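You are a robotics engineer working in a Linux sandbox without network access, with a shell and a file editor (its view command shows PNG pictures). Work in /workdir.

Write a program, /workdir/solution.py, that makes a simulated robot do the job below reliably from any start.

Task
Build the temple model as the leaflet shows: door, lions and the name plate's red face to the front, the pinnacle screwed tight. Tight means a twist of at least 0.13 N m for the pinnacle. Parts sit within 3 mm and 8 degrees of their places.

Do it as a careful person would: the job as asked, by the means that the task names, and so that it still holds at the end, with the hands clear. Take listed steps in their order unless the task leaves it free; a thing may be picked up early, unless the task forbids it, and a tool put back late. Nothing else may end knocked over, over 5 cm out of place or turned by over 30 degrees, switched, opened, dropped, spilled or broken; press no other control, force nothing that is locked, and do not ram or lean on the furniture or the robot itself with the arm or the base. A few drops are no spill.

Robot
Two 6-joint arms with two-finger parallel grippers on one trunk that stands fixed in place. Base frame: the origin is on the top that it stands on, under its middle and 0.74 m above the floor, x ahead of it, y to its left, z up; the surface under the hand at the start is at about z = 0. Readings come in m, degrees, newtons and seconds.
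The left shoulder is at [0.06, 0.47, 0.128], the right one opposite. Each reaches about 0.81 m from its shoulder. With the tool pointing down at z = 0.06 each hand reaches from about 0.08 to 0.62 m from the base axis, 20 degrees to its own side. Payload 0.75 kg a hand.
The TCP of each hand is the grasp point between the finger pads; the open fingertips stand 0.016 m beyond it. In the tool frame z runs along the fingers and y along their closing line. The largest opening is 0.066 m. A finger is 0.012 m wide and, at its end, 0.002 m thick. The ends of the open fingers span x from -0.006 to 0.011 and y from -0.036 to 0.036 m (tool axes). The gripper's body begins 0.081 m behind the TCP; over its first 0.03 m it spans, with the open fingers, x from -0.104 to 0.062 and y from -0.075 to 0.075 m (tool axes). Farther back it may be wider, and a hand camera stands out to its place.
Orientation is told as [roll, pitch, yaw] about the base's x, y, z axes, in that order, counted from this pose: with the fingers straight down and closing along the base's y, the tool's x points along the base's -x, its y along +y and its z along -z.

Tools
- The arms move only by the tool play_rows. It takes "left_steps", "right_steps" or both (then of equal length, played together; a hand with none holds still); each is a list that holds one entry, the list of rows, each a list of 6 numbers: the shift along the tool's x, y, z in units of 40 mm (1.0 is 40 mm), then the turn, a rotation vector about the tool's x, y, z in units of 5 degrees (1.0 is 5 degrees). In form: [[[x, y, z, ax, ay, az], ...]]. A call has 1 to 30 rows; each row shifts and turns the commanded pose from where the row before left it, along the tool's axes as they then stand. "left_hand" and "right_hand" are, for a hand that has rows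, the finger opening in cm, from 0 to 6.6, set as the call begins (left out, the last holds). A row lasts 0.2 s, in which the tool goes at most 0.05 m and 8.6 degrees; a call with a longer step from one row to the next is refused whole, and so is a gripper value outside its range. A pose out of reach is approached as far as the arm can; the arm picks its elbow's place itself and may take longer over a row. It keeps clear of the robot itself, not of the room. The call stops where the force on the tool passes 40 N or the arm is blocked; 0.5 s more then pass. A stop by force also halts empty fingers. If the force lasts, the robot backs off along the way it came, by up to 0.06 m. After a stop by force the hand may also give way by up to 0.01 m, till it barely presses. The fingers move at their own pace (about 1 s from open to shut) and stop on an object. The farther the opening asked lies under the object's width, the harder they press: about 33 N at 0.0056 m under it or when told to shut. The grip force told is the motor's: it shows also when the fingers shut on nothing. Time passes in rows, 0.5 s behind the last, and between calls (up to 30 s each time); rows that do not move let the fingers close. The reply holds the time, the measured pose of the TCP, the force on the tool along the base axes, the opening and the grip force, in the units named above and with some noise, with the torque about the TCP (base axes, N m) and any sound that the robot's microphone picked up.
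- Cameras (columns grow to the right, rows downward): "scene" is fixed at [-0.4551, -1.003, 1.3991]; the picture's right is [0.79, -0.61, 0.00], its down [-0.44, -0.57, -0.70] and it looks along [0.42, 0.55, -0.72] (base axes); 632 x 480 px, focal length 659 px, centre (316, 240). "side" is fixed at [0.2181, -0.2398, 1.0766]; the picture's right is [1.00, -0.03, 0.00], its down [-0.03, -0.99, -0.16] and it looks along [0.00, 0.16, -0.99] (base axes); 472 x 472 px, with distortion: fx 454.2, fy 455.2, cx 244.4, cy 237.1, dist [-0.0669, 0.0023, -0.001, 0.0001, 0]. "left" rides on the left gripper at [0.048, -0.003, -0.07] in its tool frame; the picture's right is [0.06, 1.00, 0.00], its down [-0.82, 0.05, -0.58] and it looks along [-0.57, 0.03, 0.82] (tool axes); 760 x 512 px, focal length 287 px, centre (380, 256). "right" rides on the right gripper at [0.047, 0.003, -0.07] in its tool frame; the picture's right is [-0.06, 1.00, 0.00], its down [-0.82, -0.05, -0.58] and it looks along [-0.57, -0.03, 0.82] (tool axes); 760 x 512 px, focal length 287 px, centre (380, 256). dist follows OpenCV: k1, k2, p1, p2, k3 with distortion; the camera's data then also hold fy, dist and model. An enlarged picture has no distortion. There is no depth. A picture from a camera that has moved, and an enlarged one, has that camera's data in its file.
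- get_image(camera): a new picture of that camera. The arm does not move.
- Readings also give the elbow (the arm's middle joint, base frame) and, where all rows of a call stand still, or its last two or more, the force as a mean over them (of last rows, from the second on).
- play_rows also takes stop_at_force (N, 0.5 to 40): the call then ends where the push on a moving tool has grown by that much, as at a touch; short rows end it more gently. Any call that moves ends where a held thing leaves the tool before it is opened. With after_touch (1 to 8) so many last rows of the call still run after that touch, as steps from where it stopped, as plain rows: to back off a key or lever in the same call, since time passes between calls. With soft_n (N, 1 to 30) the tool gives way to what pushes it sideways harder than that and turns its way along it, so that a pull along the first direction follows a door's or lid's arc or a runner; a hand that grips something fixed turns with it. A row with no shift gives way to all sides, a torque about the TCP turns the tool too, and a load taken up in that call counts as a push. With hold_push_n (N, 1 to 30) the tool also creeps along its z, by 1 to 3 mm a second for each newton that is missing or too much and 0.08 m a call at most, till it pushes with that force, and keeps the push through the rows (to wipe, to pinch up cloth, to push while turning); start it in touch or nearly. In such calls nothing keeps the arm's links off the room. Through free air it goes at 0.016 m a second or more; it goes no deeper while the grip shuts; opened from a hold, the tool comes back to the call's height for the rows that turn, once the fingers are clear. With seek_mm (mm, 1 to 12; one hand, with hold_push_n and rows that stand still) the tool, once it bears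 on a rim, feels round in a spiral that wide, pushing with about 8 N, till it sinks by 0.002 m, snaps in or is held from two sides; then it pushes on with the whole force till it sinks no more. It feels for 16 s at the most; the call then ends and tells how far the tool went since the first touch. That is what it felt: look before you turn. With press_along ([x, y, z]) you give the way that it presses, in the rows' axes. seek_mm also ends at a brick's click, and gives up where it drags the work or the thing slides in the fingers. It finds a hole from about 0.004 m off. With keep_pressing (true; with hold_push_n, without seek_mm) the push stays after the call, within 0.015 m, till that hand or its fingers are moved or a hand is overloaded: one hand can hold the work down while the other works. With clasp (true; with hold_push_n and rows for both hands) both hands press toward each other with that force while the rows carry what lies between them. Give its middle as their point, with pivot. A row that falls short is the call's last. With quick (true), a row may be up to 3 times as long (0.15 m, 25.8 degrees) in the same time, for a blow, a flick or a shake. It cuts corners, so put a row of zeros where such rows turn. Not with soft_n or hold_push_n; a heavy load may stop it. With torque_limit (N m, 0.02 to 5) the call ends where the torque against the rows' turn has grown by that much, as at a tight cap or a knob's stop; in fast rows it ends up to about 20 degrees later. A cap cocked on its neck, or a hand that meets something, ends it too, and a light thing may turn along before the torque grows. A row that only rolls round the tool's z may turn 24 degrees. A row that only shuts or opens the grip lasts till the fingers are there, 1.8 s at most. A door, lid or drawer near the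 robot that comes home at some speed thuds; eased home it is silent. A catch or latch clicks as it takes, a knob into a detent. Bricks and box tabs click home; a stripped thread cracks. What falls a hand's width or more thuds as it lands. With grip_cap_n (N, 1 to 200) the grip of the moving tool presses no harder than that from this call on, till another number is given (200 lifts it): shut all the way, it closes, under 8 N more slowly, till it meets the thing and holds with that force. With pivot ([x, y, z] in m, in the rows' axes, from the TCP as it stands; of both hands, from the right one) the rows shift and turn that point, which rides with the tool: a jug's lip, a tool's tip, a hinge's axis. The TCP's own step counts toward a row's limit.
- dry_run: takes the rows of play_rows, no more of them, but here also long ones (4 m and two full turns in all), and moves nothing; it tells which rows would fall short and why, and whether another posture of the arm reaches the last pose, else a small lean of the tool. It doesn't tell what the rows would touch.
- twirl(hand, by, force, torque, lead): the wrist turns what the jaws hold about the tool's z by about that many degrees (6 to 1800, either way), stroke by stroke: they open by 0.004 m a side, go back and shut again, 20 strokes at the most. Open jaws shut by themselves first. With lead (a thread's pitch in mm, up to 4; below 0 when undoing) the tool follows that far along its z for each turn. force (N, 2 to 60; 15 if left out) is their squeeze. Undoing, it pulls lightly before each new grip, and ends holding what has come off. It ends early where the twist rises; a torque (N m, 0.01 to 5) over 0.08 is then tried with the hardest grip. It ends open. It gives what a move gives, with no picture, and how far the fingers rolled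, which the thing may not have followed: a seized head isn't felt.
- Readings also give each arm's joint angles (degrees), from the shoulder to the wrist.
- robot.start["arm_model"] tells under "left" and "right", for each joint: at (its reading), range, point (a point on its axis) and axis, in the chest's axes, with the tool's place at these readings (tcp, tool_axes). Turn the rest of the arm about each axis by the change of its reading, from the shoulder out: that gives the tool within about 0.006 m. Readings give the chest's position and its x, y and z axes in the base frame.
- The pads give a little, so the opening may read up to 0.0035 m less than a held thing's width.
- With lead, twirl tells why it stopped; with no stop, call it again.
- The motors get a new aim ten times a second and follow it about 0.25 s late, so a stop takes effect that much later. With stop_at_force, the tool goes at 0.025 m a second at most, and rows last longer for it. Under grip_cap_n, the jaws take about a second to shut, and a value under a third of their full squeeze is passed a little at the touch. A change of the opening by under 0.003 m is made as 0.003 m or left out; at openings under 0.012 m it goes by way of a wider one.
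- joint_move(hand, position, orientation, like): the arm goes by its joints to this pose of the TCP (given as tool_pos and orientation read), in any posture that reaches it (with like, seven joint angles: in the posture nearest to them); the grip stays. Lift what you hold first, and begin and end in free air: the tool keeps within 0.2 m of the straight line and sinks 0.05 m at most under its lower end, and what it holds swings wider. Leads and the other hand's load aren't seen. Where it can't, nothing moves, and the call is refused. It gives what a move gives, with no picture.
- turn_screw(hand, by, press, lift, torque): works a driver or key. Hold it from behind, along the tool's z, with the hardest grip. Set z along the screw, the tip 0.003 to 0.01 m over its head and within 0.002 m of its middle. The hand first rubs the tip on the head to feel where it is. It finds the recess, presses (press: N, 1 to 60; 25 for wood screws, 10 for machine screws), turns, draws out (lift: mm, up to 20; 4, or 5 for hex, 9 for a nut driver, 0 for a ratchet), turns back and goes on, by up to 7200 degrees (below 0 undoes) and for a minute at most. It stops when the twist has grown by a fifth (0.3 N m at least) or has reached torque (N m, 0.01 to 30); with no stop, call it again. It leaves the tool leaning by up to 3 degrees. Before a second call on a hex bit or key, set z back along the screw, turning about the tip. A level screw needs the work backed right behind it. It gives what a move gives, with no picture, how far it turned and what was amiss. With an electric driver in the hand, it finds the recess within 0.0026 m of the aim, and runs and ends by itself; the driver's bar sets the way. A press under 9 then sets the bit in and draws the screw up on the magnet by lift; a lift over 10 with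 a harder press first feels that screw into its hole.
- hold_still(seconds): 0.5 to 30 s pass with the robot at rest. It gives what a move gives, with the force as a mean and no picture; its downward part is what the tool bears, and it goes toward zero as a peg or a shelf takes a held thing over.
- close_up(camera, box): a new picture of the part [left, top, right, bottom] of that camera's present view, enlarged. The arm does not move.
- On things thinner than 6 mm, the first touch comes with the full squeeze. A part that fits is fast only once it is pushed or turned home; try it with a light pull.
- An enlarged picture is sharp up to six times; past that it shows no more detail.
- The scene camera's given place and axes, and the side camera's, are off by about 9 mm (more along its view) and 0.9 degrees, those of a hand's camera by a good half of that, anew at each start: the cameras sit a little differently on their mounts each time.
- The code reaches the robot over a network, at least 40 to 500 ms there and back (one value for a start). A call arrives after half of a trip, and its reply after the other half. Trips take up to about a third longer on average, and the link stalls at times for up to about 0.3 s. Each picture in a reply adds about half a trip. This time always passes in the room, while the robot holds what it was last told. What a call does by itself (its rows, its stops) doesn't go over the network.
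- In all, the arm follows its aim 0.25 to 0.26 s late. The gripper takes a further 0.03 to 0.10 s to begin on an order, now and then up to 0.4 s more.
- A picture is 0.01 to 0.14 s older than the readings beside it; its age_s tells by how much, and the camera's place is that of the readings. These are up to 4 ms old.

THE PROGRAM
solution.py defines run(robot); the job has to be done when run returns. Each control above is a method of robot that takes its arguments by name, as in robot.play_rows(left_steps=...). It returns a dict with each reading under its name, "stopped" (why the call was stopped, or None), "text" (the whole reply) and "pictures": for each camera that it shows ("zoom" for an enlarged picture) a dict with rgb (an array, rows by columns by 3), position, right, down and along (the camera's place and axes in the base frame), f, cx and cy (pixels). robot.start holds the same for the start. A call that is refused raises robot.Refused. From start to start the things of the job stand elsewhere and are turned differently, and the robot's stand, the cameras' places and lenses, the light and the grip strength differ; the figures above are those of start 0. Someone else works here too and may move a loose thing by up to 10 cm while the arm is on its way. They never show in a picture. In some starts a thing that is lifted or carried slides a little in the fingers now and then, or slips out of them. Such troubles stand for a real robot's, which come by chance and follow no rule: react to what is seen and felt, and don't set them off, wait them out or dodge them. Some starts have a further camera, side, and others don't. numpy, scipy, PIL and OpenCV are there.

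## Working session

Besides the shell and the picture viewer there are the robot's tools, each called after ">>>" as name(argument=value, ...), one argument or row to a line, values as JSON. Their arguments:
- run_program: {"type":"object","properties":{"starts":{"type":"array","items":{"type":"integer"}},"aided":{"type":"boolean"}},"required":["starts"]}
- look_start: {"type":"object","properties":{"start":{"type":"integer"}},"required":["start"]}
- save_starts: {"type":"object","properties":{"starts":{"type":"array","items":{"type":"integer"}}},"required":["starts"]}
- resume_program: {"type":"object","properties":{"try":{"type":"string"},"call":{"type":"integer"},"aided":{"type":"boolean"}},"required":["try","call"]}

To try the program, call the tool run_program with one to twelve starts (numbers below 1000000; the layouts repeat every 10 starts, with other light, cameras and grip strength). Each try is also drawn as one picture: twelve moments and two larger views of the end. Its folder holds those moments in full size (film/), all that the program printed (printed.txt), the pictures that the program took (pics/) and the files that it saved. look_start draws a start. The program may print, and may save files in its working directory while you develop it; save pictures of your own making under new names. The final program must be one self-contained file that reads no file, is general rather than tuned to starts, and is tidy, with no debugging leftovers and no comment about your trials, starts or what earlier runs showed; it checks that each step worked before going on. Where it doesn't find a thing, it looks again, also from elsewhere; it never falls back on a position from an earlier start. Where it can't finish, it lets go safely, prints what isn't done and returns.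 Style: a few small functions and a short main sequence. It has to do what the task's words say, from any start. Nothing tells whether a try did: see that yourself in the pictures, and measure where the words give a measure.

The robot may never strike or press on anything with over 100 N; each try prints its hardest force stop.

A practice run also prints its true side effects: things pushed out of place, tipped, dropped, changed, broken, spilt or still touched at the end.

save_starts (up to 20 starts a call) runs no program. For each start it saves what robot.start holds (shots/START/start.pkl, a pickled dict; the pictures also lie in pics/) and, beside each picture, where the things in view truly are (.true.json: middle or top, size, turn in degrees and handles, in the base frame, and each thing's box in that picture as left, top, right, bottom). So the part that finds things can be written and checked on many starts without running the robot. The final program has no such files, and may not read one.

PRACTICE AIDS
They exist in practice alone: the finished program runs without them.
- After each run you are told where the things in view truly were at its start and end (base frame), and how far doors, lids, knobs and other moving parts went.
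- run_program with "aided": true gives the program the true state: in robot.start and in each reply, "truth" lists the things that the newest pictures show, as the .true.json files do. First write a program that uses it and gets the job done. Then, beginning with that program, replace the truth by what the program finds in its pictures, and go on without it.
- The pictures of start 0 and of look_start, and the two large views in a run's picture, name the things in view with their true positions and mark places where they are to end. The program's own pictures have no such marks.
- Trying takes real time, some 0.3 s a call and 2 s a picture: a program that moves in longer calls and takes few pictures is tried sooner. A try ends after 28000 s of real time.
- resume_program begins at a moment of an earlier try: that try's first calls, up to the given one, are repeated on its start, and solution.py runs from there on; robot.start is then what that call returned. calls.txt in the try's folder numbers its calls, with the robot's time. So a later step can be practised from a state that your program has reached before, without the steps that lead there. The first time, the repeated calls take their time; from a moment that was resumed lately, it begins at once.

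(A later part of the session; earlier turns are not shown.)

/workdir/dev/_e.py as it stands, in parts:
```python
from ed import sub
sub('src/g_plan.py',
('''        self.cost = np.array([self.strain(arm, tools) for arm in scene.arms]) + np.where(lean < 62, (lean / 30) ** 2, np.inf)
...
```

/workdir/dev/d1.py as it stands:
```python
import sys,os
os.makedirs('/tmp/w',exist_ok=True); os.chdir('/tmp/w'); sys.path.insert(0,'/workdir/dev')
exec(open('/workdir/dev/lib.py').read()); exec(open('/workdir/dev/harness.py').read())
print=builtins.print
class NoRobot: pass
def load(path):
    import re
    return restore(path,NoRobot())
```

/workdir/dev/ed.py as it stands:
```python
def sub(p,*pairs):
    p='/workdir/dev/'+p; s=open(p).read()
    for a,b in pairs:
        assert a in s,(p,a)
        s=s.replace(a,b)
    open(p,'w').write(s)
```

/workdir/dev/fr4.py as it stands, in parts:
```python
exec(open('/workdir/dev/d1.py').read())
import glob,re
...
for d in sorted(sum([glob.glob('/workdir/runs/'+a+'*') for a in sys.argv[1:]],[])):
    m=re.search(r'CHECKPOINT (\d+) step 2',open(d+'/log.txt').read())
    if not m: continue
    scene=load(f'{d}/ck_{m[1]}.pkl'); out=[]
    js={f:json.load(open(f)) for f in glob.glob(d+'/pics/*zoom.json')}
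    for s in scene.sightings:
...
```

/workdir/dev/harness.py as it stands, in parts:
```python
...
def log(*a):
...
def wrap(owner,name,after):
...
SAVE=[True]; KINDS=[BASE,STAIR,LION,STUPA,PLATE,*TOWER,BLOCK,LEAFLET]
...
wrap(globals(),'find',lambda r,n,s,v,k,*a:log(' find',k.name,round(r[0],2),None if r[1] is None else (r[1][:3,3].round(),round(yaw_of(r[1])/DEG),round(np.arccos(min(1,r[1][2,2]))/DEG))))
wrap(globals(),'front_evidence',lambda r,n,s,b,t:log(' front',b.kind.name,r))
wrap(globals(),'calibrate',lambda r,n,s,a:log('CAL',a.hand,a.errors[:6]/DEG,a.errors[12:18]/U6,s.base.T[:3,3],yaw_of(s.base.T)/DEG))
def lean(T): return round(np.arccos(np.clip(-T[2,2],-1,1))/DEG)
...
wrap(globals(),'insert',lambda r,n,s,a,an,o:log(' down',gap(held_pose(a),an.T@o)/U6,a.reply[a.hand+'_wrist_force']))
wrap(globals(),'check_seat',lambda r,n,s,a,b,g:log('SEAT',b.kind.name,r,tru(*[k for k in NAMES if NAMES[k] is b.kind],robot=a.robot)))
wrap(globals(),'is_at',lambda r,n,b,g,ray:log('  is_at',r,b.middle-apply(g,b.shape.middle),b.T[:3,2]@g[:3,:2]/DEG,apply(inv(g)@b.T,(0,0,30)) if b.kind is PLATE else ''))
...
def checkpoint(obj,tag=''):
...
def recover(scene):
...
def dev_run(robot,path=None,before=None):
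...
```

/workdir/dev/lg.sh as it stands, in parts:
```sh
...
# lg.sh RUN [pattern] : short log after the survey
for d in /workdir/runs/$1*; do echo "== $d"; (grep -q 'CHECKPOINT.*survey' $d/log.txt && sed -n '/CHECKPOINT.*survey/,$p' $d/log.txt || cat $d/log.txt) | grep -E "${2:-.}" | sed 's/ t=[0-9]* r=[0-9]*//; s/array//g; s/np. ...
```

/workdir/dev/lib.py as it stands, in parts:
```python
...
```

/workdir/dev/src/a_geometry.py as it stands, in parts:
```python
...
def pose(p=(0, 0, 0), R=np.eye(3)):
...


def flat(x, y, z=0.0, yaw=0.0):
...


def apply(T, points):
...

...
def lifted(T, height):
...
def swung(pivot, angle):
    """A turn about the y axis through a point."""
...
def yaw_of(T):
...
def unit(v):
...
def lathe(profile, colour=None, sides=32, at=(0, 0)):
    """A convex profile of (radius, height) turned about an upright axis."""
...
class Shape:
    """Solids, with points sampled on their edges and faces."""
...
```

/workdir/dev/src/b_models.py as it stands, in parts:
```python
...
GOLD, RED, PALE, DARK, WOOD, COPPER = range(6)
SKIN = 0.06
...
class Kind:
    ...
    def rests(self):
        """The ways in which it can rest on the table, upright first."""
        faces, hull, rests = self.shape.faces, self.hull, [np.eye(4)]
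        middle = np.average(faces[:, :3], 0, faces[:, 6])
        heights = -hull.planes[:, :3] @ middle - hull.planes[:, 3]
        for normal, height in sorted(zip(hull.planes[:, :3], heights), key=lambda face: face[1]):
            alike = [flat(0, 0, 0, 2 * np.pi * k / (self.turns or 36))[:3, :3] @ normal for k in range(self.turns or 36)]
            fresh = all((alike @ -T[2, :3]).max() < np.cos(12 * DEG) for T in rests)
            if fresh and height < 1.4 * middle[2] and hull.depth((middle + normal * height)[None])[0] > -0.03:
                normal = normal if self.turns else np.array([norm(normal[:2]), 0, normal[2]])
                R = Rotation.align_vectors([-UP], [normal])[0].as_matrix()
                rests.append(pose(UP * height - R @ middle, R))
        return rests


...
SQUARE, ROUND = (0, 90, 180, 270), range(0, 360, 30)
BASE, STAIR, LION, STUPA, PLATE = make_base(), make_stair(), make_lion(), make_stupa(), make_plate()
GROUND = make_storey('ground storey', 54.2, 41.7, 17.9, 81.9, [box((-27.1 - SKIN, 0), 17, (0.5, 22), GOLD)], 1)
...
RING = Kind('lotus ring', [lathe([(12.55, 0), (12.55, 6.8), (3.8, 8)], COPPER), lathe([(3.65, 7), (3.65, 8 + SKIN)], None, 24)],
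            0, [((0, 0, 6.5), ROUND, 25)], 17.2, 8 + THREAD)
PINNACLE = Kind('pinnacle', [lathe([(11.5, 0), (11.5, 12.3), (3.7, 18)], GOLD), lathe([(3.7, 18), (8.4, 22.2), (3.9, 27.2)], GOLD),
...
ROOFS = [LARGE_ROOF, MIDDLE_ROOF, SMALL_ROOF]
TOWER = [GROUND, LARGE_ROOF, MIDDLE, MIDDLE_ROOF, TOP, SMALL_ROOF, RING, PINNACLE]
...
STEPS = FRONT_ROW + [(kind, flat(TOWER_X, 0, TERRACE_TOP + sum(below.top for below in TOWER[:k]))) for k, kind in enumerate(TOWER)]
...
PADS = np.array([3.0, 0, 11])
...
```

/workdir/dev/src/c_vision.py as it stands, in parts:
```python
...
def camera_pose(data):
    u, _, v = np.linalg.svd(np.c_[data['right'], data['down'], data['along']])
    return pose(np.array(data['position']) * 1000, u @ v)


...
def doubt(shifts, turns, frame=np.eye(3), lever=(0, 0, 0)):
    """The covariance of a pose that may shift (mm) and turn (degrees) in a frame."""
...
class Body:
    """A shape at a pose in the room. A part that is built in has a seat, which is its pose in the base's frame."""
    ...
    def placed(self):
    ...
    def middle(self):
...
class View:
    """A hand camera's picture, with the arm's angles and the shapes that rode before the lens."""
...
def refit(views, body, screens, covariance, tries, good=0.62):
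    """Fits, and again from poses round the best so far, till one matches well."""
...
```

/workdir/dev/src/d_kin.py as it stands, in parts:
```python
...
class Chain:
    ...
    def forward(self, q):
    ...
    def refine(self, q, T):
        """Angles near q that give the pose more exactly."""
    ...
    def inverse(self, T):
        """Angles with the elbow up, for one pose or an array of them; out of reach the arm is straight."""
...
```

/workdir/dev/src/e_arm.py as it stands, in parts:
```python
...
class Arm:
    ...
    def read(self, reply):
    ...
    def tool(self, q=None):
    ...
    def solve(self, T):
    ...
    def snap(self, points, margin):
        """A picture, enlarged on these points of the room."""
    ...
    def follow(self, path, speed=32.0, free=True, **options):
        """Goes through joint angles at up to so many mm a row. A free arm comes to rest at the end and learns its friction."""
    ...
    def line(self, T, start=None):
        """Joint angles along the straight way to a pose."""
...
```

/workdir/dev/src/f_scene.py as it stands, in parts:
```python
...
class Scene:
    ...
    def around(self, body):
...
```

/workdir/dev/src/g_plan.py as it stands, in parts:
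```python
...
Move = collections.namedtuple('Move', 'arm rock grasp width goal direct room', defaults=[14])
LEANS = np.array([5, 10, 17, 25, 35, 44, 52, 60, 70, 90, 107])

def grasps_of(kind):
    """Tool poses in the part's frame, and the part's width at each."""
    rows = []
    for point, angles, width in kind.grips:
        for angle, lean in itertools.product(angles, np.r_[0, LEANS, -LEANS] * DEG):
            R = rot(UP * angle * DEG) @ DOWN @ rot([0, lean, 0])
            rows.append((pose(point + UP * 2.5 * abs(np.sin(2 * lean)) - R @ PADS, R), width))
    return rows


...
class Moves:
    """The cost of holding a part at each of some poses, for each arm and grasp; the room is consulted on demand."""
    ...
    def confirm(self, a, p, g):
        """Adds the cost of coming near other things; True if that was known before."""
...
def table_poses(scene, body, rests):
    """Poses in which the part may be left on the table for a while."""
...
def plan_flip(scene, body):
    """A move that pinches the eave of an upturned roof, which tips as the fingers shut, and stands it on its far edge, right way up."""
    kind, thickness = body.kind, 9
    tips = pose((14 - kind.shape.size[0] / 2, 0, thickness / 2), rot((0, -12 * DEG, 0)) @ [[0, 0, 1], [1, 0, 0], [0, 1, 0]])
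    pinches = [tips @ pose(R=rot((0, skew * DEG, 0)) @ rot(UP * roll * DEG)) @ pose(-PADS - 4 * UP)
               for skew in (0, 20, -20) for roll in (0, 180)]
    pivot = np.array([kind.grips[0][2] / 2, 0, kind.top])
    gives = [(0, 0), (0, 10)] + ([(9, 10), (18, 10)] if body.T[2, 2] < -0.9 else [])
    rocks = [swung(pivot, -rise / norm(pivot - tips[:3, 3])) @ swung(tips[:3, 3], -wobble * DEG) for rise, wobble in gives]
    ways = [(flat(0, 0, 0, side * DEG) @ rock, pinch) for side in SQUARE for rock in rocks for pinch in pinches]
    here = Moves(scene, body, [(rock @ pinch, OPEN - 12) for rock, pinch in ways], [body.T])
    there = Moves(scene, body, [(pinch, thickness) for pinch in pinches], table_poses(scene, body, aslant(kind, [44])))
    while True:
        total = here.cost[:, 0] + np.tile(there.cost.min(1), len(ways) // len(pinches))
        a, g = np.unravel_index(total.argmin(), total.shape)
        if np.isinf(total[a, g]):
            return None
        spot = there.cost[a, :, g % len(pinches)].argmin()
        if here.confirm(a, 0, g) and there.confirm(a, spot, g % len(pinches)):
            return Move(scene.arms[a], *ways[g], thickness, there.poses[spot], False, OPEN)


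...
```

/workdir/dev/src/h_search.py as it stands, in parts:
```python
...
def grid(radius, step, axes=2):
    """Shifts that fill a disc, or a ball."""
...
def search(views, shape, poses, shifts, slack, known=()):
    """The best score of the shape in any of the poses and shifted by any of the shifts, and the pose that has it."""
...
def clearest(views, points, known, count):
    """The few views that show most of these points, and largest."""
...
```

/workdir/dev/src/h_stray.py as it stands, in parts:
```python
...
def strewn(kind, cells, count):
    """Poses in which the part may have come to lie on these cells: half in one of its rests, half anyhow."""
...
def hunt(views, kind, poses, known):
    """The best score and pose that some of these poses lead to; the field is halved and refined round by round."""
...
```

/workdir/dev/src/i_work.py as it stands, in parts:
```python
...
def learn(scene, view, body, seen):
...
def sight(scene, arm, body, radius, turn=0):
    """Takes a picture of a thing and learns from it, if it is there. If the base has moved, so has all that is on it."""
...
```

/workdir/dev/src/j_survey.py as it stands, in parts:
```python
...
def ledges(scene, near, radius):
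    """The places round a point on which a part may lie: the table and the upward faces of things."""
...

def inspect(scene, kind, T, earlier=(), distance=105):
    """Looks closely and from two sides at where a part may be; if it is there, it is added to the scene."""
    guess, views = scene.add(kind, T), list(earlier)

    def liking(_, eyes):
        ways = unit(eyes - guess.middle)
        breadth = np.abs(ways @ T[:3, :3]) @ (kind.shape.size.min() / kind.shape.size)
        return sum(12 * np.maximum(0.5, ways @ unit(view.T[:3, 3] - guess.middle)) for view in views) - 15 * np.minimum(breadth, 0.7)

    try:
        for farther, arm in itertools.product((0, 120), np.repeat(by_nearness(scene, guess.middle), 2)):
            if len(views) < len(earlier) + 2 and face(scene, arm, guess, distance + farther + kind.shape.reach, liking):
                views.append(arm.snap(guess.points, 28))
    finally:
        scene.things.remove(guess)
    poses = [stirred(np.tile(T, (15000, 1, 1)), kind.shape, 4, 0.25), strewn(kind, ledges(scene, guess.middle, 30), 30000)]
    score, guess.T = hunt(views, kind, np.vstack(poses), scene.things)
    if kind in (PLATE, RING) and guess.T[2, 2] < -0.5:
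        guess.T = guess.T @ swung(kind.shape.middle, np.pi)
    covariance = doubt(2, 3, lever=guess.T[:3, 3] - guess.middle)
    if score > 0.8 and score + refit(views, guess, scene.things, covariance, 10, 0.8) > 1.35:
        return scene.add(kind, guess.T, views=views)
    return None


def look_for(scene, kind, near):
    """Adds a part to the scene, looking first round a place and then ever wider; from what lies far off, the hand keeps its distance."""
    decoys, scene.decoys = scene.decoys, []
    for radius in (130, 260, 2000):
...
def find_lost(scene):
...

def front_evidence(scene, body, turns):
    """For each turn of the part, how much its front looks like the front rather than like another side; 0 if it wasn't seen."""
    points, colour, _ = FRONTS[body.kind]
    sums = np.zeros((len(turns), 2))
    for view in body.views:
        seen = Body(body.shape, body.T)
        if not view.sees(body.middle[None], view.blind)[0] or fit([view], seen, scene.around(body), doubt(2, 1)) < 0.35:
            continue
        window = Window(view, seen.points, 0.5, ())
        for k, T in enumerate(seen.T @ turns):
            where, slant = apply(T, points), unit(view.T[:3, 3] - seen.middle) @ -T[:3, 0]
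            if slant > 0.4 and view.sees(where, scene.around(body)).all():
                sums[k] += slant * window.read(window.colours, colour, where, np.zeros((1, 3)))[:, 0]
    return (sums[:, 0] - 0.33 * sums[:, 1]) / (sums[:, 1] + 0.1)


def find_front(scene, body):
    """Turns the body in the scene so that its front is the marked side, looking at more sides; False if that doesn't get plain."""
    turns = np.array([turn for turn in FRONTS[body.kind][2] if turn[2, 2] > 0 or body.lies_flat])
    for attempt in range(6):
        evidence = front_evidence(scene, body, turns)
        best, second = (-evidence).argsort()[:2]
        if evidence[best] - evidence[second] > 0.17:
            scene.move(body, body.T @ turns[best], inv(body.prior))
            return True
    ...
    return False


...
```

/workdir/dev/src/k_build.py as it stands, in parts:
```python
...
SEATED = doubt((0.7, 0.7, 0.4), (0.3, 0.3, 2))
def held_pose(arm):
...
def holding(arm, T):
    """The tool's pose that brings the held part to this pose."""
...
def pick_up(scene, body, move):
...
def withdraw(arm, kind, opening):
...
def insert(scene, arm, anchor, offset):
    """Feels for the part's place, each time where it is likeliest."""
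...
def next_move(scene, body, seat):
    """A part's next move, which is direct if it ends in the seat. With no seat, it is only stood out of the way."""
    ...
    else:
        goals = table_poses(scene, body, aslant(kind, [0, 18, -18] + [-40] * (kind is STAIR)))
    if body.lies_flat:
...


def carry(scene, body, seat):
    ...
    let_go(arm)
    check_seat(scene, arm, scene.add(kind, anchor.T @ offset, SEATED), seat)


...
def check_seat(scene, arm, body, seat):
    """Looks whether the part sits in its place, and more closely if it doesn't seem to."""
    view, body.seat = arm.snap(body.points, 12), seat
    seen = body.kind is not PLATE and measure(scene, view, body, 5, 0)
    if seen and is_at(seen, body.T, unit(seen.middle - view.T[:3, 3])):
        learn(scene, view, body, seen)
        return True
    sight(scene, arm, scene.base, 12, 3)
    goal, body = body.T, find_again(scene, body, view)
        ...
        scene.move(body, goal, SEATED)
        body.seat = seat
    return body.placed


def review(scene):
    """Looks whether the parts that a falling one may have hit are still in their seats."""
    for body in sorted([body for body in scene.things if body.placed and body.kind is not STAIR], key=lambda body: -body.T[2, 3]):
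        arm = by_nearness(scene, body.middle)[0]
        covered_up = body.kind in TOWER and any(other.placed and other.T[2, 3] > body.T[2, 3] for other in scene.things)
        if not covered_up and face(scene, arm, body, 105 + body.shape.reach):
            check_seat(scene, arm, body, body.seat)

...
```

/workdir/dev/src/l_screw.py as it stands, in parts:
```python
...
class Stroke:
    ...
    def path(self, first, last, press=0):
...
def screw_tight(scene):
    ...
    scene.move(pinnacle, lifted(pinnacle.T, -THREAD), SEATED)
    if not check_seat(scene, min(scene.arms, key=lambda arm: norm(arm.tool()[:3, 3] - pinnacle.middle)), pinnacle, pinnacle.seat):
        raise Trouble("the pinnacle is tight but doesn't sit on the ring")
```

View /workdir/dev/m.png

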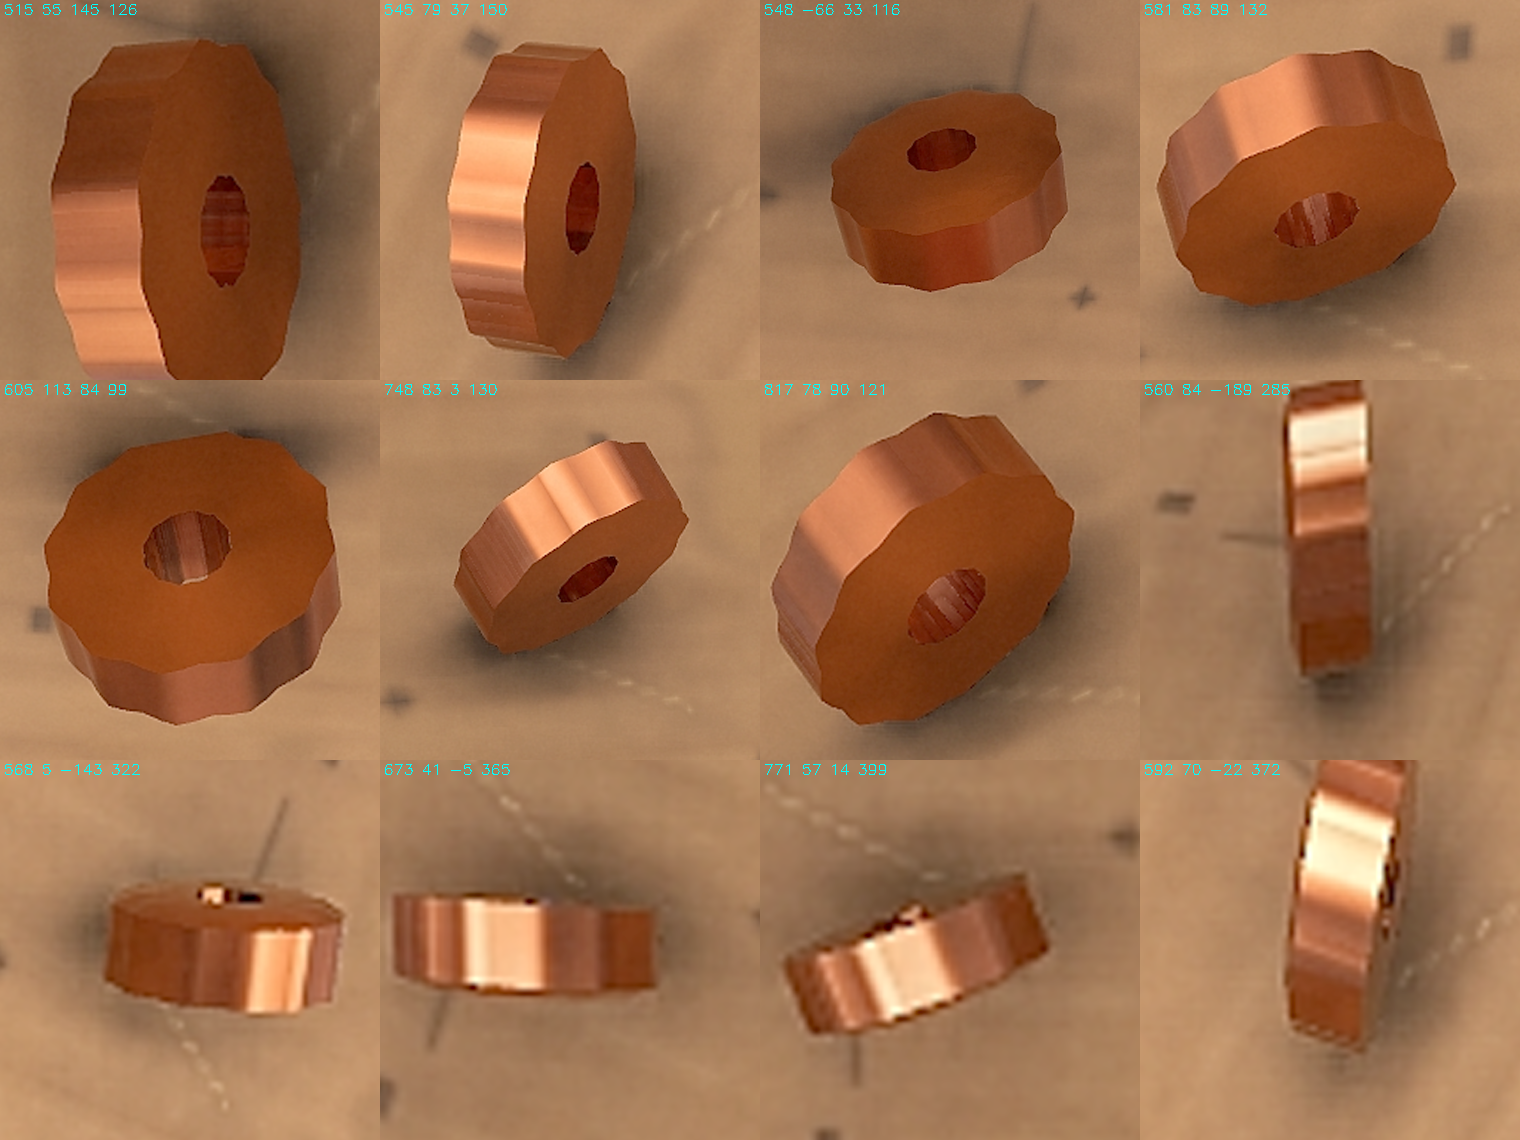

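```bash
cd /workdir/dev; export OMP_NUM_THREADS=1 OPENBLAS_NUM_THREADS=1; sed -n '/^def fit/,$p' src/c_vision.py; sed -n '/^def strewn/,/^def stirred/p' src/h_stray.py; grep -n "^ROUND\|^SQUARE" src/*.py; sed -n 134,142p src/b_models.py; cat > rg1.py <<'E'
exec(open('/workdir/dev/d1.py').read())
import glob,re
SAVE[0]=False
def view_of(d,n,scene):
    j=json.load(open(f'{d}/pics/{n:03d}_zoom.json')); data=dict(j,rgb=cv2.imread(f'{d}/pics/{n:03d}_zoom.png')[...,::-1])
    arm=scene.arms[1]; arm.width=33; T=camera_pose(data)@inv(arm.mount)
    return View(data,arm,arm.chain.refine(arm.chain.inverse(T),T))
scene=load('/workdir/runs/040_start209/ck_103.pkl'); scene.things=[b for b in scene.things if b.kind is not RING]
d='/workdir/runs/039_start209'
for pair in [(515,518),(545,548),(578,581),(605,608),(744,748),(814,817)]:
    pair=[n for n in range(pair[0]-1,pair[1]+2) if os.path.exists(f'{d}/pics/{n:03d}_zoom.json') and json.load(open(f'{d}/pics/{n:03d}_zoom.json'))['position'][2]<0.24]
    views=[view_of(d,n,scene) for n in pair]
    sc,T=hunt(views,RING,strewn(RING,ledges(scene,np.array([190,-325,0]),40),40000),[])
    out=[]
    for U in (T,T@swung(RING.shape.middle,np.pi)):
        b=Body(RING.shape,U); m=refit(views,b,[],doubt(2,3,lever=b.T[:3,3]-b.middle),10,0.8); out.append((round(m,2),b.T[:3,2].round(2),b.middle.round()))
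    print(pair,round(sc,2),out)
for d in sorted(glob.glob('/workdir/runs/036*')):
    m=re.search(r'CHECKPOINT (\d+) step 12',open(d+'/log.txt').read())
    if not m: continue
    scene=load(f'{d}/ck_{m[1]}.pkl'); out=[]; js={f:json.load(open(f)) for f in glob.glob(d+'/pics/*zoom.json')}
    for s in scene.sightings:
        if s.landmark is None or s.landmark.kind is not RING: continue
        cam=s.arm.chain.forward(s.q)@s.arm.mount
        f=min(js,key=lambda f:norm(np.array(js[f]['position'])*1000-cam[:3,3])+100*norm(js[f]['along']-cam[:3,2]))
        s.arm.width=35; v=View(dict(js[f],rgb=cv2.imread(f[:-4]+'png')[...,::-1]),s.arm,s.q); T=v.T@s.T
        ms=[]
        for U in (T,T@swung(RING.shape.middle,np.pi)):
            b=Body(RING.shape,U); ms.append(round(refit([v],b,[],doubt(2,3,lever=b.T[:3,3]-b.middle),10,0.8),2))
        out.append((round(T[2,3]),*ms))
    print(d[-3:],str(out).replace('np.float64',''))
E
python rg1.py 2>&1 | sed 's/np.float64//g; s/array//g'
```

```text
def fit(views, body, screens, covariance, reach=2.5):
    """Moves the body till its edges lie on the pictures' edges; returns the share of them that were found."""
    first, prior = body.T, inv(covariance)
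    for distance in np.geomspace(reach, 0.55, 5 + int(1.5 * reach)):
        H, g, found = zip(*[edge_terms(view, body, screens, distance) for view in views])
        H, g, found = sum(H), sum(g), np.concatenate(found)
        body.T = nudged(body.T, 1.25 * np.linalg.solve(H + prior, g + prior @ gap(first, body.T)))
    return found.sum() / (len(found) + 8)


def refit(views, body, screens, covariance, tries, good=0.62):
    """Fits, and again from poses round the best so far, till one matches well."""
    best = fit(views, body, screens, covariance)
    for twist in RANDOM.multivariate_normal(np.zeros(6), covariance / 2, tries):
        if best > good:
            break
        trial = Body(body.shape, nudged(body.T, twist))
        match = fit(views, trial, screens, covariance, 4)
        if match > best + 0.03:
            best, body.T = match, trial.T
    return best
def strewn(kind, cells, count):
    """Poses in which the part may have come to lie on these cells: half in one of its rests, half anyhow."""
    rests = np.array(kind.rests)[RANDOM.integers(len(kind.rests), size=count // 2), :3, :3]
    spins = Rotation.from_rotvec(np.outer(RANDOM.uniform(0, 2 * np.pi, len(rests)), UP)).as_matrix()
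    poses = np.tile(np.eye(4), (2 * len(rests), 1, 1))
    poses[:, :3, :3] = np.vstack([spins @ rests, Rotation.from_quat(RANDOM.normal(size=(len(rests), 4))).as_matrix()])
    lowest = kind.hull.points[(poses[:, 2, :3].astype(np.float32) @ kind.hull.points.T.astype(np.float32)).argmin(1)]
    foot, middle = np.einsum('nij,nj->ni', poses[:, :3, :3], lowest), poses[:, :3, :3] @ kind.shape.middle
    foot[:len(rests), :2] = middle[:len(rests), :2]
    poses[:, :3, 3] = cells[RANDOM.integers(len(cells), size=len(poses))] - foot
    return poses


def sunk(kind, poses, known):
    """Whether, in each pose, the part would reach into the table or into a thing that stands higher than the pockets."""
    tips = kind.tips + 4 * unit(kind.shape.middle - kind.tips)
    points = (tips @ poses[:, :3, :3].transpose(0, 2, 1) + poses[:, None, :3, 3]).reshape(-1, 3) + 2.5 * UP
    inside = points[:, 2] < 0
    for body in known:
        near = np.flatnonzero((points[:, 2] > PLATE_TOP) & (norm(points - body.middle, axis=1) < body.shape.reach))
        inside[near] |= body.shape.depth(apply(inv(body.T), points[near])) > 0
    return inside.reshape(len(poses), -1).any(1)


def hunt(views, kind, poses, known):
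    """The best score and pose that some of these poses lead to; the field is halved and refined round by round."""
    shape = kind.shape
    flips = [pose(shape.middle, R) @ pose(-shape.middle) for R in Rotation.create_group('D4').as_matrix()]
    coarse = np.clip(shape.reach / 8, 2.5, 6)
    for level, slack in enumerate((coarse, coarse / 2, coarse / 3.3)):
        middles = poses[:, :3, :3] @ shape.middle + poses[:, :3, 3]
        span = box(*zip(middles.min(0) - shape.reach - 2 * slack, middles.max(0) + shape.reach + 2 * slack)).points
        tips = np.vstack([apply(T, kind.tips) for T in poses[::len(poses) // 30 + 1]])
        windows = [Backdrop(view, span, slack, known) for view in clearest(views, tips, known, 10)]

        def rate(trials):
            sums = sum((window.rate(shape, trials) for window in windows), np.zeros((2, 2, len(trials))))
            edges, colours = sums[:, 0] / (sums[:, 1] + 0.3)
            return 2 * edges + 0.5 * colours + 2 * np.minimum(0, colours - 0.2)

        score = rate(poses)
        for count in 1024 >> 3 * level + np.arange(3):
            seeds = poses[score.argsort()[::-1][:count]]
            trials = np.repeat(seeds, 8192 // count // (level + 1), axis=0)
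            step = slack * RANDOM.uniform(0.2, 1.2, (len(trials), 1))
            trials = trials @ np.array(flips)[RANDOM.integers(8, size=len(trials)) * (RANDOM.random(len(trials)) < 0.25)]
            trials = np.concatenate([seeds[:, None], stirred(trials, shape, step, 1.3 * step / shape.reach).reshape(len(seeds), -1, 4, 4)], 1)
            scores = (rate(trials.reshape(-1, 4, 4)) - 0.3 * sunk(kind, trials.reshape(-1, 4, 4), known)).reshape(len(seeds), -1)
            poses, score = trials[np.arange(len(seeds)), scores.argmax(1)], scores.max(1)
    return score.max(), poses[score.argmax()]
src/b_models.py:116:SQUARE, ROUND = (0, 90, 180, 270), range(0, 360, 30)
FRONT_ROW = [(STAIR, flat(-30.2, 0, SUNK)), (LION, flat(-64.5, 39, SUNK)), (LION, flat(-64.5, -39, SUNK)),
             (STUPA, flat(-64.5, 83, SUNK)), (STUPA, flat(-64.5, -83, SUNK)), (PLATE, flat(-100.5, 0, PLATE_TOP - SLOT_DEPTH))]
STEPS = FRONT_ROW + [(kind, flat(TOWER_X, 0, TERRACE_TOP + sum(below.top for below in TOWER[:k]))) for k, kind in enumerate(TOWER)]

# Where the front differs from the other sides: points on it, their colour, and the turns that leave the shape alike.
FRONTS = {GROUND: ([(-27.5, y, z) for y in (-4, 4) for z in (4, 7, 10, 29, 32)], GOLD, [flat(0, 0, 0, a * DEG) for a in SQUARE]),
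          PLATE: ([(-1.8, y, z) for y in (-28, -10, 10, 28) for z in (14.5, 25)], RED,
                  [pose(UP * (15 - 15 * z), np.diag([x, x * z, z])) for z in (1, -1) for x in (1, -1)])}

[515, 518] 0.64 [(np.float32(0.27), ([-0.06, -0.42, -0.9 ]), ([ 186., -265.,   10.])), (np.float32(0.25), ([0.05, 0.45, 0.89]), ([ 184., -264.,   13.]))]
[545, 548] 0.8 [(np.float32(0.34), ([-0.87, -0.41,  0.28]), ([ 187., -263.,    8.])), (np.float32(0.32), ([ 0.89,  0.39, -0.24]), ([ 189., -262.,    7.]))]
[578, 581] 1.14 [(np.float32(0.73), ([-0.94, -0.33,  0.01]), ([ 186., -264.,   12.])), (np.float32(0.68), ([ 0.94,  0.33, -0.01]), ([ 187., -264.,   11.]))]
[605, 608] 0.92 [(np.float32(0.47), ([-0.66, -0.61, -0.43]), ([ 187., -264.,   11.])), (np.float32(0.42), ([0.66, 0.61, 0.44]), ([ 188., -263.,   12.]))]
[748] 0.74 [(np.float32(0.6), ([ 0.55,  0.58, -0.6 ]), ([ 185., -264.,   10.])), (np.float32(0.33), ([-0.29, -0.57,  0.77]), ([ 187., -264.,   11.]))]
[814, 817] 0.7 [(np.float32(0.31), ([ 0.04,  0.02, -1.  ]), ([ 187., -264.,   11.])), (np.float32(0.27), ([-0.02, -0.01,  1.  ]), ([ 187., -264.,   12.]))]
160 [(0, np.float32(0.61), np.float32(0.52)), (220, np.float32(0.6), np.float32(0.55))]
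161 [(0, np.float32(0.66), np.float32(0.66)), (220, np.float32(0.71), np.float32(0.69))]
162 [(-1, np.float32(0.57), np.float32(0.6)), (220, np.float32(0.63), np.float32(0.65))]
163 [(0, np.float32(0.66), np.float32(0.6)), (220, np.float32(0.67), np.float32(0.65))]
164 [(-1, np.float32(0.68), np.float32(0.69)), (220, np.float32(0.71), np.float32(0.7))]
165 [(-1, np.float32(0.63), np.float32(0.64)), (220, np.float32(0.67), np.float32(0.7))]
166 [(-1, np.float32(0.63), np.float32(0.63)), (220, np.float32(0.63), np.float32(0.64))]
168 [(0, np.float32(0.67), np.float32(0.59)), (220, np.float32(0.58), np.float32(0.58))]
169 [(1, np.float32(0.65), np.float32(0.56)), (220, np.float32(0.64), np.float32(0.63))]
175 [(-1, np.float32(0.71), np.float32(0.71)), (220, np.float32(0.71), np.float32(0.72))]
177 [(0, np.float32(0.68), np.float32(0.61)), (220, np.float32(0.71), np.float32(0.67))]
```

```bash
cd /workdir/dev; export OMP_NUM_THREADS=1 OPENBLAS_NUM_THREADS=1; python - <<'E'
s=open('rg1.py').read()
s=s.replace("[190,-325,0]","[186,-264,0]")
s=s.replace("scene=load('/workdir/runs/040","""DISC=Shape([lathe([(12.55,0),(12.55,6.8)],COPPER)]); HOLE=Shape([lathe([(3.65,0),(3.65,SKIN)],None,24)])
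def dome(views,T):
    out=[]
    for view in views:
        eye=apply(inv(T),view.T[:3,3]); U=T if eye[2]>3.4 else T@swung(UP*3.4,np.pi)
        disc=Body(DISC,U); m=fit([view],disc,[],doubt(1,1,lever=disc.T[:3,3]-disc.middle),1.5)
        hole=Body(HOLE,disc.T@flat(0,0,7.4)); h=fit([view],hole,[],doubt((0.05,0.05,2),0.01,disc.T[:3,:3]),1.2)
        out.append('%s %.2f (m%.2f h%.2f s%.2f)'%('T' if eye[2]>3.4 else 'B',(inv(disc.T)@hole.T)[2,3]-6.8,m,h,abs(unit(eye)[2])))
    return out
scene=load('/workdir/runs/040""")
s=s.replace("    print(pair,round(sc,2),out)","    b=Body(RING.shape,T); refit(views,b,[],doubt(2,3,lever=b.T[:3,3]-b.middle),10,0.8); print(pair,round(sc,2),[(float(round(o[0],2)),o[1]) for o in out],dome(views,b.T))")
s=s.replace("        out.append((round(T[2,3]),*ms))","        out.append(dome([v],T))")
open('rg1.py','w').write(s)
E
python rg1.py 2>&1 | sed 's/np.float64//g; s/array//g; s/np.float32//g'
```

```text
[515, 518] 1.11 [(0.6700000166893005, ([-0.94, -0.34,  0.  ])), (0.6000000238418579, ([ 0.94,  0.34, -0.  ]))] ['B 0.04 (m0.70 h0.77 s0.47)', 'T 1.07 (m0.70 h0.82 s0.52)']
[545, 548] 1.12 [(0.7200000286102295, ([-0.94, -0.34,  0.  ])), (0.6399999856948853, ([ 0.94,  0.34, -0.  ]))] ['B 0.03 (m0.78 h0.84 s0.38)', 'T 1.04 (m0.73 h0.84 s0.56)']
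[578, 581] 1.18 [(0.7300000190734863, ([-0.94, -0.33,  0.01])), (0.6700000166893005, ([ 0.94,  0.33, -0.01]))] ['T 0.98 (m0.71 h0.84 s0.37)', 'B -0.02 (m0.72 h0.72 s0.52)']
[605, 608] 1.16 [(0.7099999785423279, ([-0.94, -0.33,  0.02])), (0.6700000166893005, ([ 0.94,  0.33, -0.02]))] ['B 0.01 (m0.75 h0.81 s0.73)', 'T 0.94 (m0.71 h0.77 s0.31)']
[748] 1.07 [(0.800000011920929, ([-0.94, -0.34,  0.01])), (0.6899999976158142, ([ 0.94,  0.34, -0.01]))] ['B -0.01 (m0.79 h0.83 s0.34)']
[814, 817] 1.22 [(0.7200000286102295, ([-0.94, -0.34,  0.01])), (0.6800000071525574, ([ 0.94,  0.34, -0.  ]))] ['T 1.03 (m0.72 h0.83 s0.43)', 'B -0.06 (m0.69 h0.67 s0.55)']
160 [['T 1.22 (m0.53 h0.86 s0.98)'], ['T 0.78 (m0.56 h0.71 s0.97)']]
161 [['T 0.80 (m0.68 h0.60 s0.96)'], ['T 1.13 (m0.71 h0.69 s0.93)']]
162 [['T 0.85 (m0.64 h0.58 s0.97)'], ['T 1.06 (m0.62 h0.67 s0.95)']]
163 [['T 1.12 (m0.59 h0.89 s0.97)'], ['T 0.50 (m0.67 h0.71 s0.98)']]
164 [['T 0.94 (m0.69 h0.66 s0.95)'], ['T 0.83 (m0.68 h0.74 s0.93)']]
165 [['T 0.50 (m0.62 h0.64 s0.99)'], ['T 1.17 (m0.67 h0.69 s0.99)']]
166 [['T 0.99 (m0.65 h0.49 s0.95)'], ['T 0.91 (m0.64 h0.59 s0.93)']]
168 [['T 1.55 (m0.60 h0.84 s1.00)'], ['T -0.87 (m0.58 h0.62 s1.00)']]
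169 [['T 2.10 (m0.57 h0.85 s1.00)'], ['T -0.05 (m0.63 h0.58 s1.00)']]
175 [['T 0.45 (m0.70 h0.63 s0.99)'], ['T 1.11 (m0.68 h0.76 s0.98)']]
177 [['T 1.44 (m0.62 h0.80 s0.99)'], ['T 0.63 (m0.65 h0.74 s0.99)']]
```

```bash
cd /workdir/dev; export OMP_NUM_THREADS=1 OPENBLAS_NUM_THREADS=1; cat > rs.py <<'E'
exec(open('/workdir/dev/lib.py').read())
for k in [STAIR,LION,STUPA,PLATE,*TOWER]: print(k.name,[(round(np.arccos(T[2,2])/DEG),round(apply(T,k.shape.middle)[2],1)) for T in k.rests])
E
python rs.py | sed 's/np.float64//g' > /tmp/r0; python - <<'E'
from ed import sub
sub('src/b_models.py',
("if fresh and height < 1.4 * middle[2] and","if fresh and height < max(1.4 * middle[2], 13) and"),
("""# Where the front differs from the other sides: points on it, their colour, and the turns that leave the shape alike.
FRONTS = {GROUND: ([(-27.5, y, z) for y in (-4, 4) for z in (4, 7, 10, 29, 32)], GOLD, [flat(0, 0, 0, a * DEG) for a in SQUARE]),
          PLATE: ([(-1.8, y, z) for y in (-28, -10, 10, 28) for z in (14.5, 25)], RED,
                  [pose(UP * (15 - 15 * z), np.diag([x, x * z, z])) for z in (1, -1) for x in (1, -1)])}
""","""# The turns by which a part may be mistaken; points on a marked front, their colour, and that of the other sides.
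QUARTERS = [flat(0, 0, 0, angle * DEG) for angle in SQUARE]
FRONTS = {LION: QUARTERS, GROUND: QUARTERS,
          PLATE: [pose(UP * (15 - 15 * z), np.diag([x, x * z, z])) for z in (1, -1) for x in (1, -1)]}
MARKS = {GROUND: ([(-27.5, y, z) for y in (-4, 4) for z in (4, 7, 10, 29, 32)], GOLD, RED),
         PLATE: ([(-1.8, y, z) for y in (-28, -10, 10, 28) for z in (14.5, 25)], RED, GOLD)}
DISC, HOLE = Shape([lathe([(12.55, 0), (12.55, 6.8)], COPPER)]), Shape([lathe([(3.65, 0), (3.65, SKIN)], None, 24)])
"""))
sub('src/g_plan.py',("60, 70, 90, 107])","60, 70, 90, 107, 135])"),
("""    ways = [(flat(0, 0, 0, side * DEG) @ rock, pinch) for side in SQUARE for rock in rocks for pinch in pinches]""",
"""    ways = [(turn @ rock, pinch) for turn in QUARTERS for rock in rocks for pinch in pinches]"""))
sub('src/j_survey.py',
("""def inspect(scene, kind, T,""",'''def dome_evidence(view, T):
    """Positive if the ring's domed face is where this pose has it: there the hole's rim stands proud of the outer edge."""
    slant = unit(apply(inv(T), view.T[:3, 3]))[2]
    disc = Body(DISC, T if slant > 0 else T @ swung(DISC.middle, np.pi))
    match = fit([view], disc, [], doubt(1, 1, lever=disc.T[:3, 3] - disc.middle), 1.5)
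    hole = Body(HOLE, disc.T @ flat(0, 0, 7.3))
    match *= fit([view], hole, [], doubt((0.05, 0.05, 2), 0.01, disc.T[:3, :3]), 1.2)
    return match * slant * (1 - slant ** 2) * ((inv(disc.T) @ hole.T)[2, 3] - 7.3)


def inspect(scene, kind, T,'''),
("""    if kind in (PLATE, RING) and guess.T[2, 2] < -0.5:
        guess.T = guess.T @ swung(kind.shape.middle, np.pi)
    covariance = doubt(2, 3, lever=guess.T[:3, 3] - guess.middle)
    if score > 0.8 and score + refit(views, guess, scene.things, covariance, 10, 0.8) > 1.35:
        return scene.add(kind, guess.T, views=views)
    return None
""","""    covariance = doubt(2, 3, lever=guess.T[:3, 3] - guess.middle)
    if score < 0.8 or score + refit(views, guess, scene.things, covariance, 10, 0.8) < 1.35:
        return None
    if kind is RING and sum(dome_evidence(view, guess.T) for view in views) + 0.03 * guess.T[2, 2] < 0:
        guess.T = guess.T @ swung(DISC.middle, np.pi)
    if kind is PLATE and guess.T[2, 2] < -0.5:
        guess.T = guess.T @ swung(kind.shape.middle, np.pi)
    return scene.add(kind, guess.T, views=views)
"""),
('''def front_evidence(scene, body, turns):
    """For each turn of the part, how much its front looks like the front rather than like another side; 0 if it wasn't seen."""
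    points, colour, _ = FRONTS[body.kind]
''','''def shape_evidence(scene, body, turns):
    """For each turn of the part, how well its shape fits the pictures."""
    screens = scene.around(body)
    views = clearest(body.views, body.points, screens, 4)
    return np.array([3 * search(views, body.shape, [T], grid(3.2, 0.8), 1, screens)[0] if views else 0 for T in body.T @ turns])


def mark_evidence(scene, body, turns):
    """For each turn of the part, how much more its front has the mark's colour than the other sides'; 0 if it wasn't seen."""
    points, *colours = MARKS[body.kind]
'''),
("""                sums[k] += slant * window.read(window.colours, colour, where, np.zeros((1, 3)))[:, 0]
    return (sums[:, 0] - 0.33 * sums[:, 1]) / (sums[:, 1] + 0.1)
""","""                (mark, share), (plain, _) = [window.read(window.colours, colour, where, np.zeros((1, 3)))[:, 0] for colour in colours]
                sums[k] += slant * np.array([mark - plain, share])
    return sums[:, 0] / (sums[:, 1] + 0.1)
"""),
('''so that its front is the marked side, looking at more sides; False if that doesn't get plain."""
    turns = np.array([turn for turn in FRONTS[body.kind][2] if''','''so that its front is the true one, looking at more sides; False if that doesn't get plain."""
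    turns = np.array([turn for turn in FRONTS[body.kind] if'''),
("evidence = front_evidence(scene, body, turns)","evidence = (mark_evidence if body.kind in MARKS else shape_evidence)(scene, body, turns)"),
("evidence[second] > 0.17:","evidence[second] > 0.3:"))
sub('src/k_build.py',
("[0, 18, -18] + [-40] * (kind is STAIR)","[0, 18, -18] + [-40] * (kind in (STAIR, RING))"),
("""    check_seat(scene, arm, scene.add(kind, anchor.T @ offset, SEATED), seat)
""","""    check_front(scene, check_seat(scene, arm, scene.add(kind, anchor.T @ offset, SEATED), seat))
"""),
('''    """Looks whether the part sits in its place, and more closely if it doesn't seem to."""
    view, body.seat = arm.snap(body.points, 12), seat
''','''    """Looks whether the part sits in its place, and more closely if it doesn't seem to; returns it as it was found."""
    view = arm.snap(body.points, 12)
    body.seat, body.views = seat, [view]
'''),
("""        learn(scene, view, body, seen)
        return True
    sight(scene, arm, scene.base, 12, 3)""","""        learn(scene, view, body, seen)
        return body
    sight(scene, arm, scene.base, 12, 3)"""),
("""        body.seat = seat
    return body.placed
""",'''        body.seat = seat
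    return body


def check_front(scene, body):
    """A part that faces the wrong way doesn't count as placed."""
    ahead = body.T[:3, 0]
    if body.placed and body.kind in FRONTS and find_front(scene, body) and body.T[:3, 0] @ ahead < 0.5:
        print('the %s faces the wrong way' % body.kind.name)
        body.seat = None
'''))
sub('src/l_screw.py',
("""    if not check_seat(scene, min(scene.arms, key=lambda arm: norm(arm.tool()[:3, 3] - pinnacle.middle)), pinnacle, pinnacle.seat):
""","""    arm = min(scene.arms, key=lambda arm: norm(arm.tool()[:3, 3] - pinnacle.middle))
    if not check_seat(scene, arm, pinnacle, pinnacle.seat).placed:
"""))
sub('harness.py',("wrap(globals(),'front_evidence',lambda r,n,s,b,t:log(' front',b.kind.name,r))","for _n in ('mark_evidence','shape_evidence'): wrap(globals(),_n,lambda r,n,s,b,t:log(' front',b.kind.name,r))\nwrap(globals(),'dome_evidence',lambda r,n,v,T:log(' dome',round(r,3),T[:3,2]))"),
("log('SEAT',b.kind.name,r,","log('SEAT',b.kind.name,r.placed,"))
E
python rs.py | sed 's/np.float64//g' > /tmp/r1; diff /tmp/r0 /tmp/r1; cat > t10.py <<'E'
exec(open('/workdir/dev/d1.py').read())
import re
d='/workdir/runs/036_start169'; m=re.search(r'CHECKPOINT (\d+) step 11',open(d+'/log.txt').read())
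scene=load(f'{d}/ck_{m[1]}.pkl'); scene.things=[b for b in scene.things if b.kind is not RING]
for xy in [(186,-264),(300,-330),(420,200),(150,100),(520,-250)]:
  for rest,yaw in [(1,0),(-1,20),(-1,110),(-1,200),(-1,290)]:
    b=scene.add(RING,flat(*xy,0,yaw*DEG)@RING.rests[rest]); out=[]; t=time.time()
    for k in range(5):
        try: mv=next_move(scene,b,STEPS[-2][1])
        except Trouble: out.append('NONE'); scene.lost=[]; scene.decoys=[]; b=None; break
        out.append(f"{mv.arm.hand[0]} {lean(b.T@mv.grasp)}>{lean(mv.goal@mv.grasp)} tilt {np.arccos(mv.goal[2,2])/DEG:.0f}")
        if mv.direct: break
        scene.things.remove(b); T=mv.goal; b=scene.add(RING,flat(*T[:2,3],0,yaw_of(T)) if T[2,2]>0.7 else T)
    if b: scene.things.remove(b)
    print(xy,rest,yaw,out,round(time.time()-t))
E
python t10.py
```

```text
11c11
< lotus ring [(0, (4.0)), (180, (4.0))]
---
> lotus ring [(0, (4.0)), (180, (4.0)), (90, (12.5))]
(186, -264) 1 0 ['NONE'] 5
(186, -264) -1 20 ['r 38>34 tilt 18', 'r 10>10 tilt 0'] 2
(186, -264) -1 110 ['r 38>34 tilt 18', 'r 10>10 tilt 0'] 2
(186, -264) -1 200 ['r 0>0 tilt 90', 'r 38>34 tilt 18', 'r 10>10 tilt 0'] 3
(186, -264) -1 290 ['r 0>0 tilt 90', 'r 38>34 tilt 18', 'r 10>10 tilt 0'] 14
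(300, -330) 1 0 ['NONE'] 4
(300, -330) -1 20 ['r 38>34 tilt 18', 'r 10>10 tilt 0'] 2
(300, -330) -1 110 ['r 38>34 tilt 18', 'r 10>10 tilt 0'] 2
(300, -330) -1 200 ['r 0>0 tilt 90', 'r 38>34 tilt 18', 'r 10>10 tilt 0'] 13
(300, -330) -1 290 ['r 38>34 tilt 18', 'r 10>10 tilt 0'] 2
(420, 200) 1 0 ['NONE'] 4
(420, 200) -1 20 ['l 38>34 tilt 18', 'l 35>35 tilt 0'] 2
(420, 200) -1 110 ['l 30>42 tilt 18', 'l 35>35 tilt 0'] 2
(420, 200) -1 200 ['l 38>34 tilt 18', 'l 35>35 tilt 0'] 2
(420, 200) -1 290 ['l 30>42 tilt 18', 'l 35>35 tilt 0'] 2
(150, 100) 1 0 ['NONE'] 6
(150, 100) -1 20 ['l 38>34 tilt 18', 'r 10>10 tilt 0'] 2
(150, 100) -1 110 ['l 0>0 tilt 90', 'l 38>34 tilt 18', 'r 10>10 tilt 0'] 9
(150, 100) -1 200 ['l 0>0 tilt 90', 'l 38>34 tilt 18', 'r 10>10 tilt 0'] 12
(150, 100) -1 290 ['r 38>34 tilt 18', 'r 17>17 tilt 0'] 2
(520, -250) 1 0 ['NONE'] 4
(520, -250) -1 20 ['r 17>17 tilt 90', 'r 38>34 tilt 18', 'r 10>10 tilt 0'] 4
(520, -250) -1 110 ['r 30>42 tilt 18', 'r 10>10 tilt 0'] 2
(520, -250) -1 200 ['r 30>42 tilt 18', 'r 10>10 tilt 0'] 6
(520, -250) -1 290 ['r 17>17 tilt 90', 'r 38>34 tilt 18', 'r 10>10 tilt 0'] 4
```

```bash
cd /workdir/dev; export OMP_NUM_THREADS=1 OPENBLAS_NUM_THREADS=1; python - <<'E'
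from ed import sub
sub('src/b_models.py',("0, [((0, 0, 6.5), ROUND, 25)], 17.2","0, [((0, 0, z), ROUND, 25) for z in (6.5, 1.5)], 17.2"))
sub('src/g_plan.py',("""            rows.append((pose(point + UP * 2.5 * abs(np.sin(2 * lean)) - R @ PADS, R), width))
""","""            off_table = UP * np.copysign(2.5 * np.sin(2 * lean), 120 * DEG - abs(lean))
            rows.append((pose(point + off_table - R @ PADS, R), width))
"""))
E
sed -i 's/\[(1,0),(-1,20),(-1,110),(-1,200),(-1,290)\]/[(0,0),(1,0),(-1,200)]/; s/tilt {np.arccos(mv.goal\[2,2\])\/DEG:.0f}/tilt {np.arccos(mv.goal[2,2])\/DEG:.0f} z{apply(mv.grasp,PADS)[2]:.1f}/' t10.py; python t10.py
cat > turn_test.py <<'E'
import sys
sys.path.insert(0,'/workdir/dev')
exec(open('/workdir/dev/lib.py').read()); exec(open('/workdir/dev/harness.py').read())
def upset(scene,kind,tilts):
    """test only: leaves a part tilted past its edge so that it falls over"""
    body=next(b for b in scene.things if b.kind is kind)
    goals=table_poses(scene,body,[swung(kind.shape.middle,t*DEG) for t in tilts])
    goals=[lifted(T,4-apply(T,kind.shape.points)[:,2].min()) for T in goals]
    here,there=Moves(scene,body,grasps_of(kind),[body.T]),Moves(scene,body,grasps_of(kind),goals)
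    while True:
        total=here.cost[:,0]+there.cost.min(1); a,g=np.unravel_index(total.argmin(),total.shape)
        if np.isinf(total[a,g]): log('NO UPSET',kind.name); return False
        p=there.cost[a,:,g].argmin()
        if here.confirm(a,0,g) and there.confirm(a,p,g): break
    move=Move(scene.arms[a],np.eye(4),here.grasps[g],here.widths[g],goals[p],False); arm=move.arm
    if not pick_up(scene,body,move): return upset(scene,kind,tilts)
    go(scene,arm,arm.solve(holding(arm,lifted(move.goal,25)))); arm.follow(arm.line(holding(arm,move.goal)),7)
    T,arm.load=held_pose(arm),None; withdraw(arm,kind,66); scene.lost.append((kind,T[:3,3])); log('UPSET',kind.name,T[:3,3].round(),np.arccos(T[2,2])/DEG)
    return True
def before(scene):
    for kind,tilts in [(RING,(104,-104)),(ROOFS[0],(104,-104)),(ROOFS[1],(104,-104))]:
        try: upset(scene,kind,tilts); find_lost(scene)
        except Trouble as t: log('TROUBLE',t); recover(scene)
    checkpoint(scene,'upset')
FLIP={PLATE,GROUND,LION}
_ff=find_front
def find_front(scene,body):
    r=_ff(scene,body)
    if r and body.kind in FLIP and not body.placed and not body.lies_flat:
        FLIP.discard(body.kind); scene.move(body,body.T@flat(0,0,0,np.pi),inv(body.prior)); log('REVERSED',body.kind.name)
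    return r
def run(robot): dev_run(robot,None,before)
E
cp turn_test.py ../solution.py; grep -n "^ROOFS" src/*.py
```

```text
(186, -264) 0 0 ['r 10>10 tilt 0 z7.4'] 0
(186, -264) 1 0 ['r 45>45 tilt 90 z-1.0', 'r 38>34 tilt 18 z8.9', 'r 10>10 tilt 0 z7.4'] 6
(186, -264) -1 200 ['r 0>0 tilt 90 z6.5', 'r 38>34 tilt 18 z8.9', 'r 10>10 tilt 0 z7.4'] 12
(300, -330) 0 0 ['r 10>10 tilt 0 z7.4'] 0
(300, -330) 1 0 ['r 45>45 tilt 90 z-1.0', 'r 38>34 tilt 18 z8.9', 'r 10>10 tilt 0 z7.4'] 6
(300, -330) -1 200 ['r 0>0 tilt 90 z6.5', 'r 38>34 tilt 18 z8.9', 'r 10>10 tilt 0 z7.4'] 27
(420, 200) 0 0 ['l 35>35 tilt 0 z8.8'] 0
(420, 200) 1 0 ['NONE'] 23
(420, 200) -1 200 ['l 38>34 tilt 18 z8.9', 'l 35>35 tilt 0 z8.8'] 3
(150, 100) 0 0 ['r 10>10 tilt 0 z7.4'] 0
(150, 100) 1 0 ['l 45>45 tilt 90 z-1.0', 'l 38>34 tilt 18 z8.9', 'r 25>25 tilt 0 z8.4'] 7
(150, 100) -1 200 ['l 0>0 tilt 90 z6.5', 'l 38>34 tilt 18 z8.9', 'r 10>10 tilt 0 z7.4'] 20
(520, -250) 0 0 ['r 17>17 tilt 0 z7.9'] 0
(520, -250) 1 0 ['NONE'] 7
(520, -250) -1 200 ['r 30>42 tilt 18 z8.7', 'r 10>10 tilt 0 z7.4'] 15
src/b_models.py:131:ROOFS = [LARGE_ROOF, MIDDLE_ROOF, SMALL_ROOF]
```

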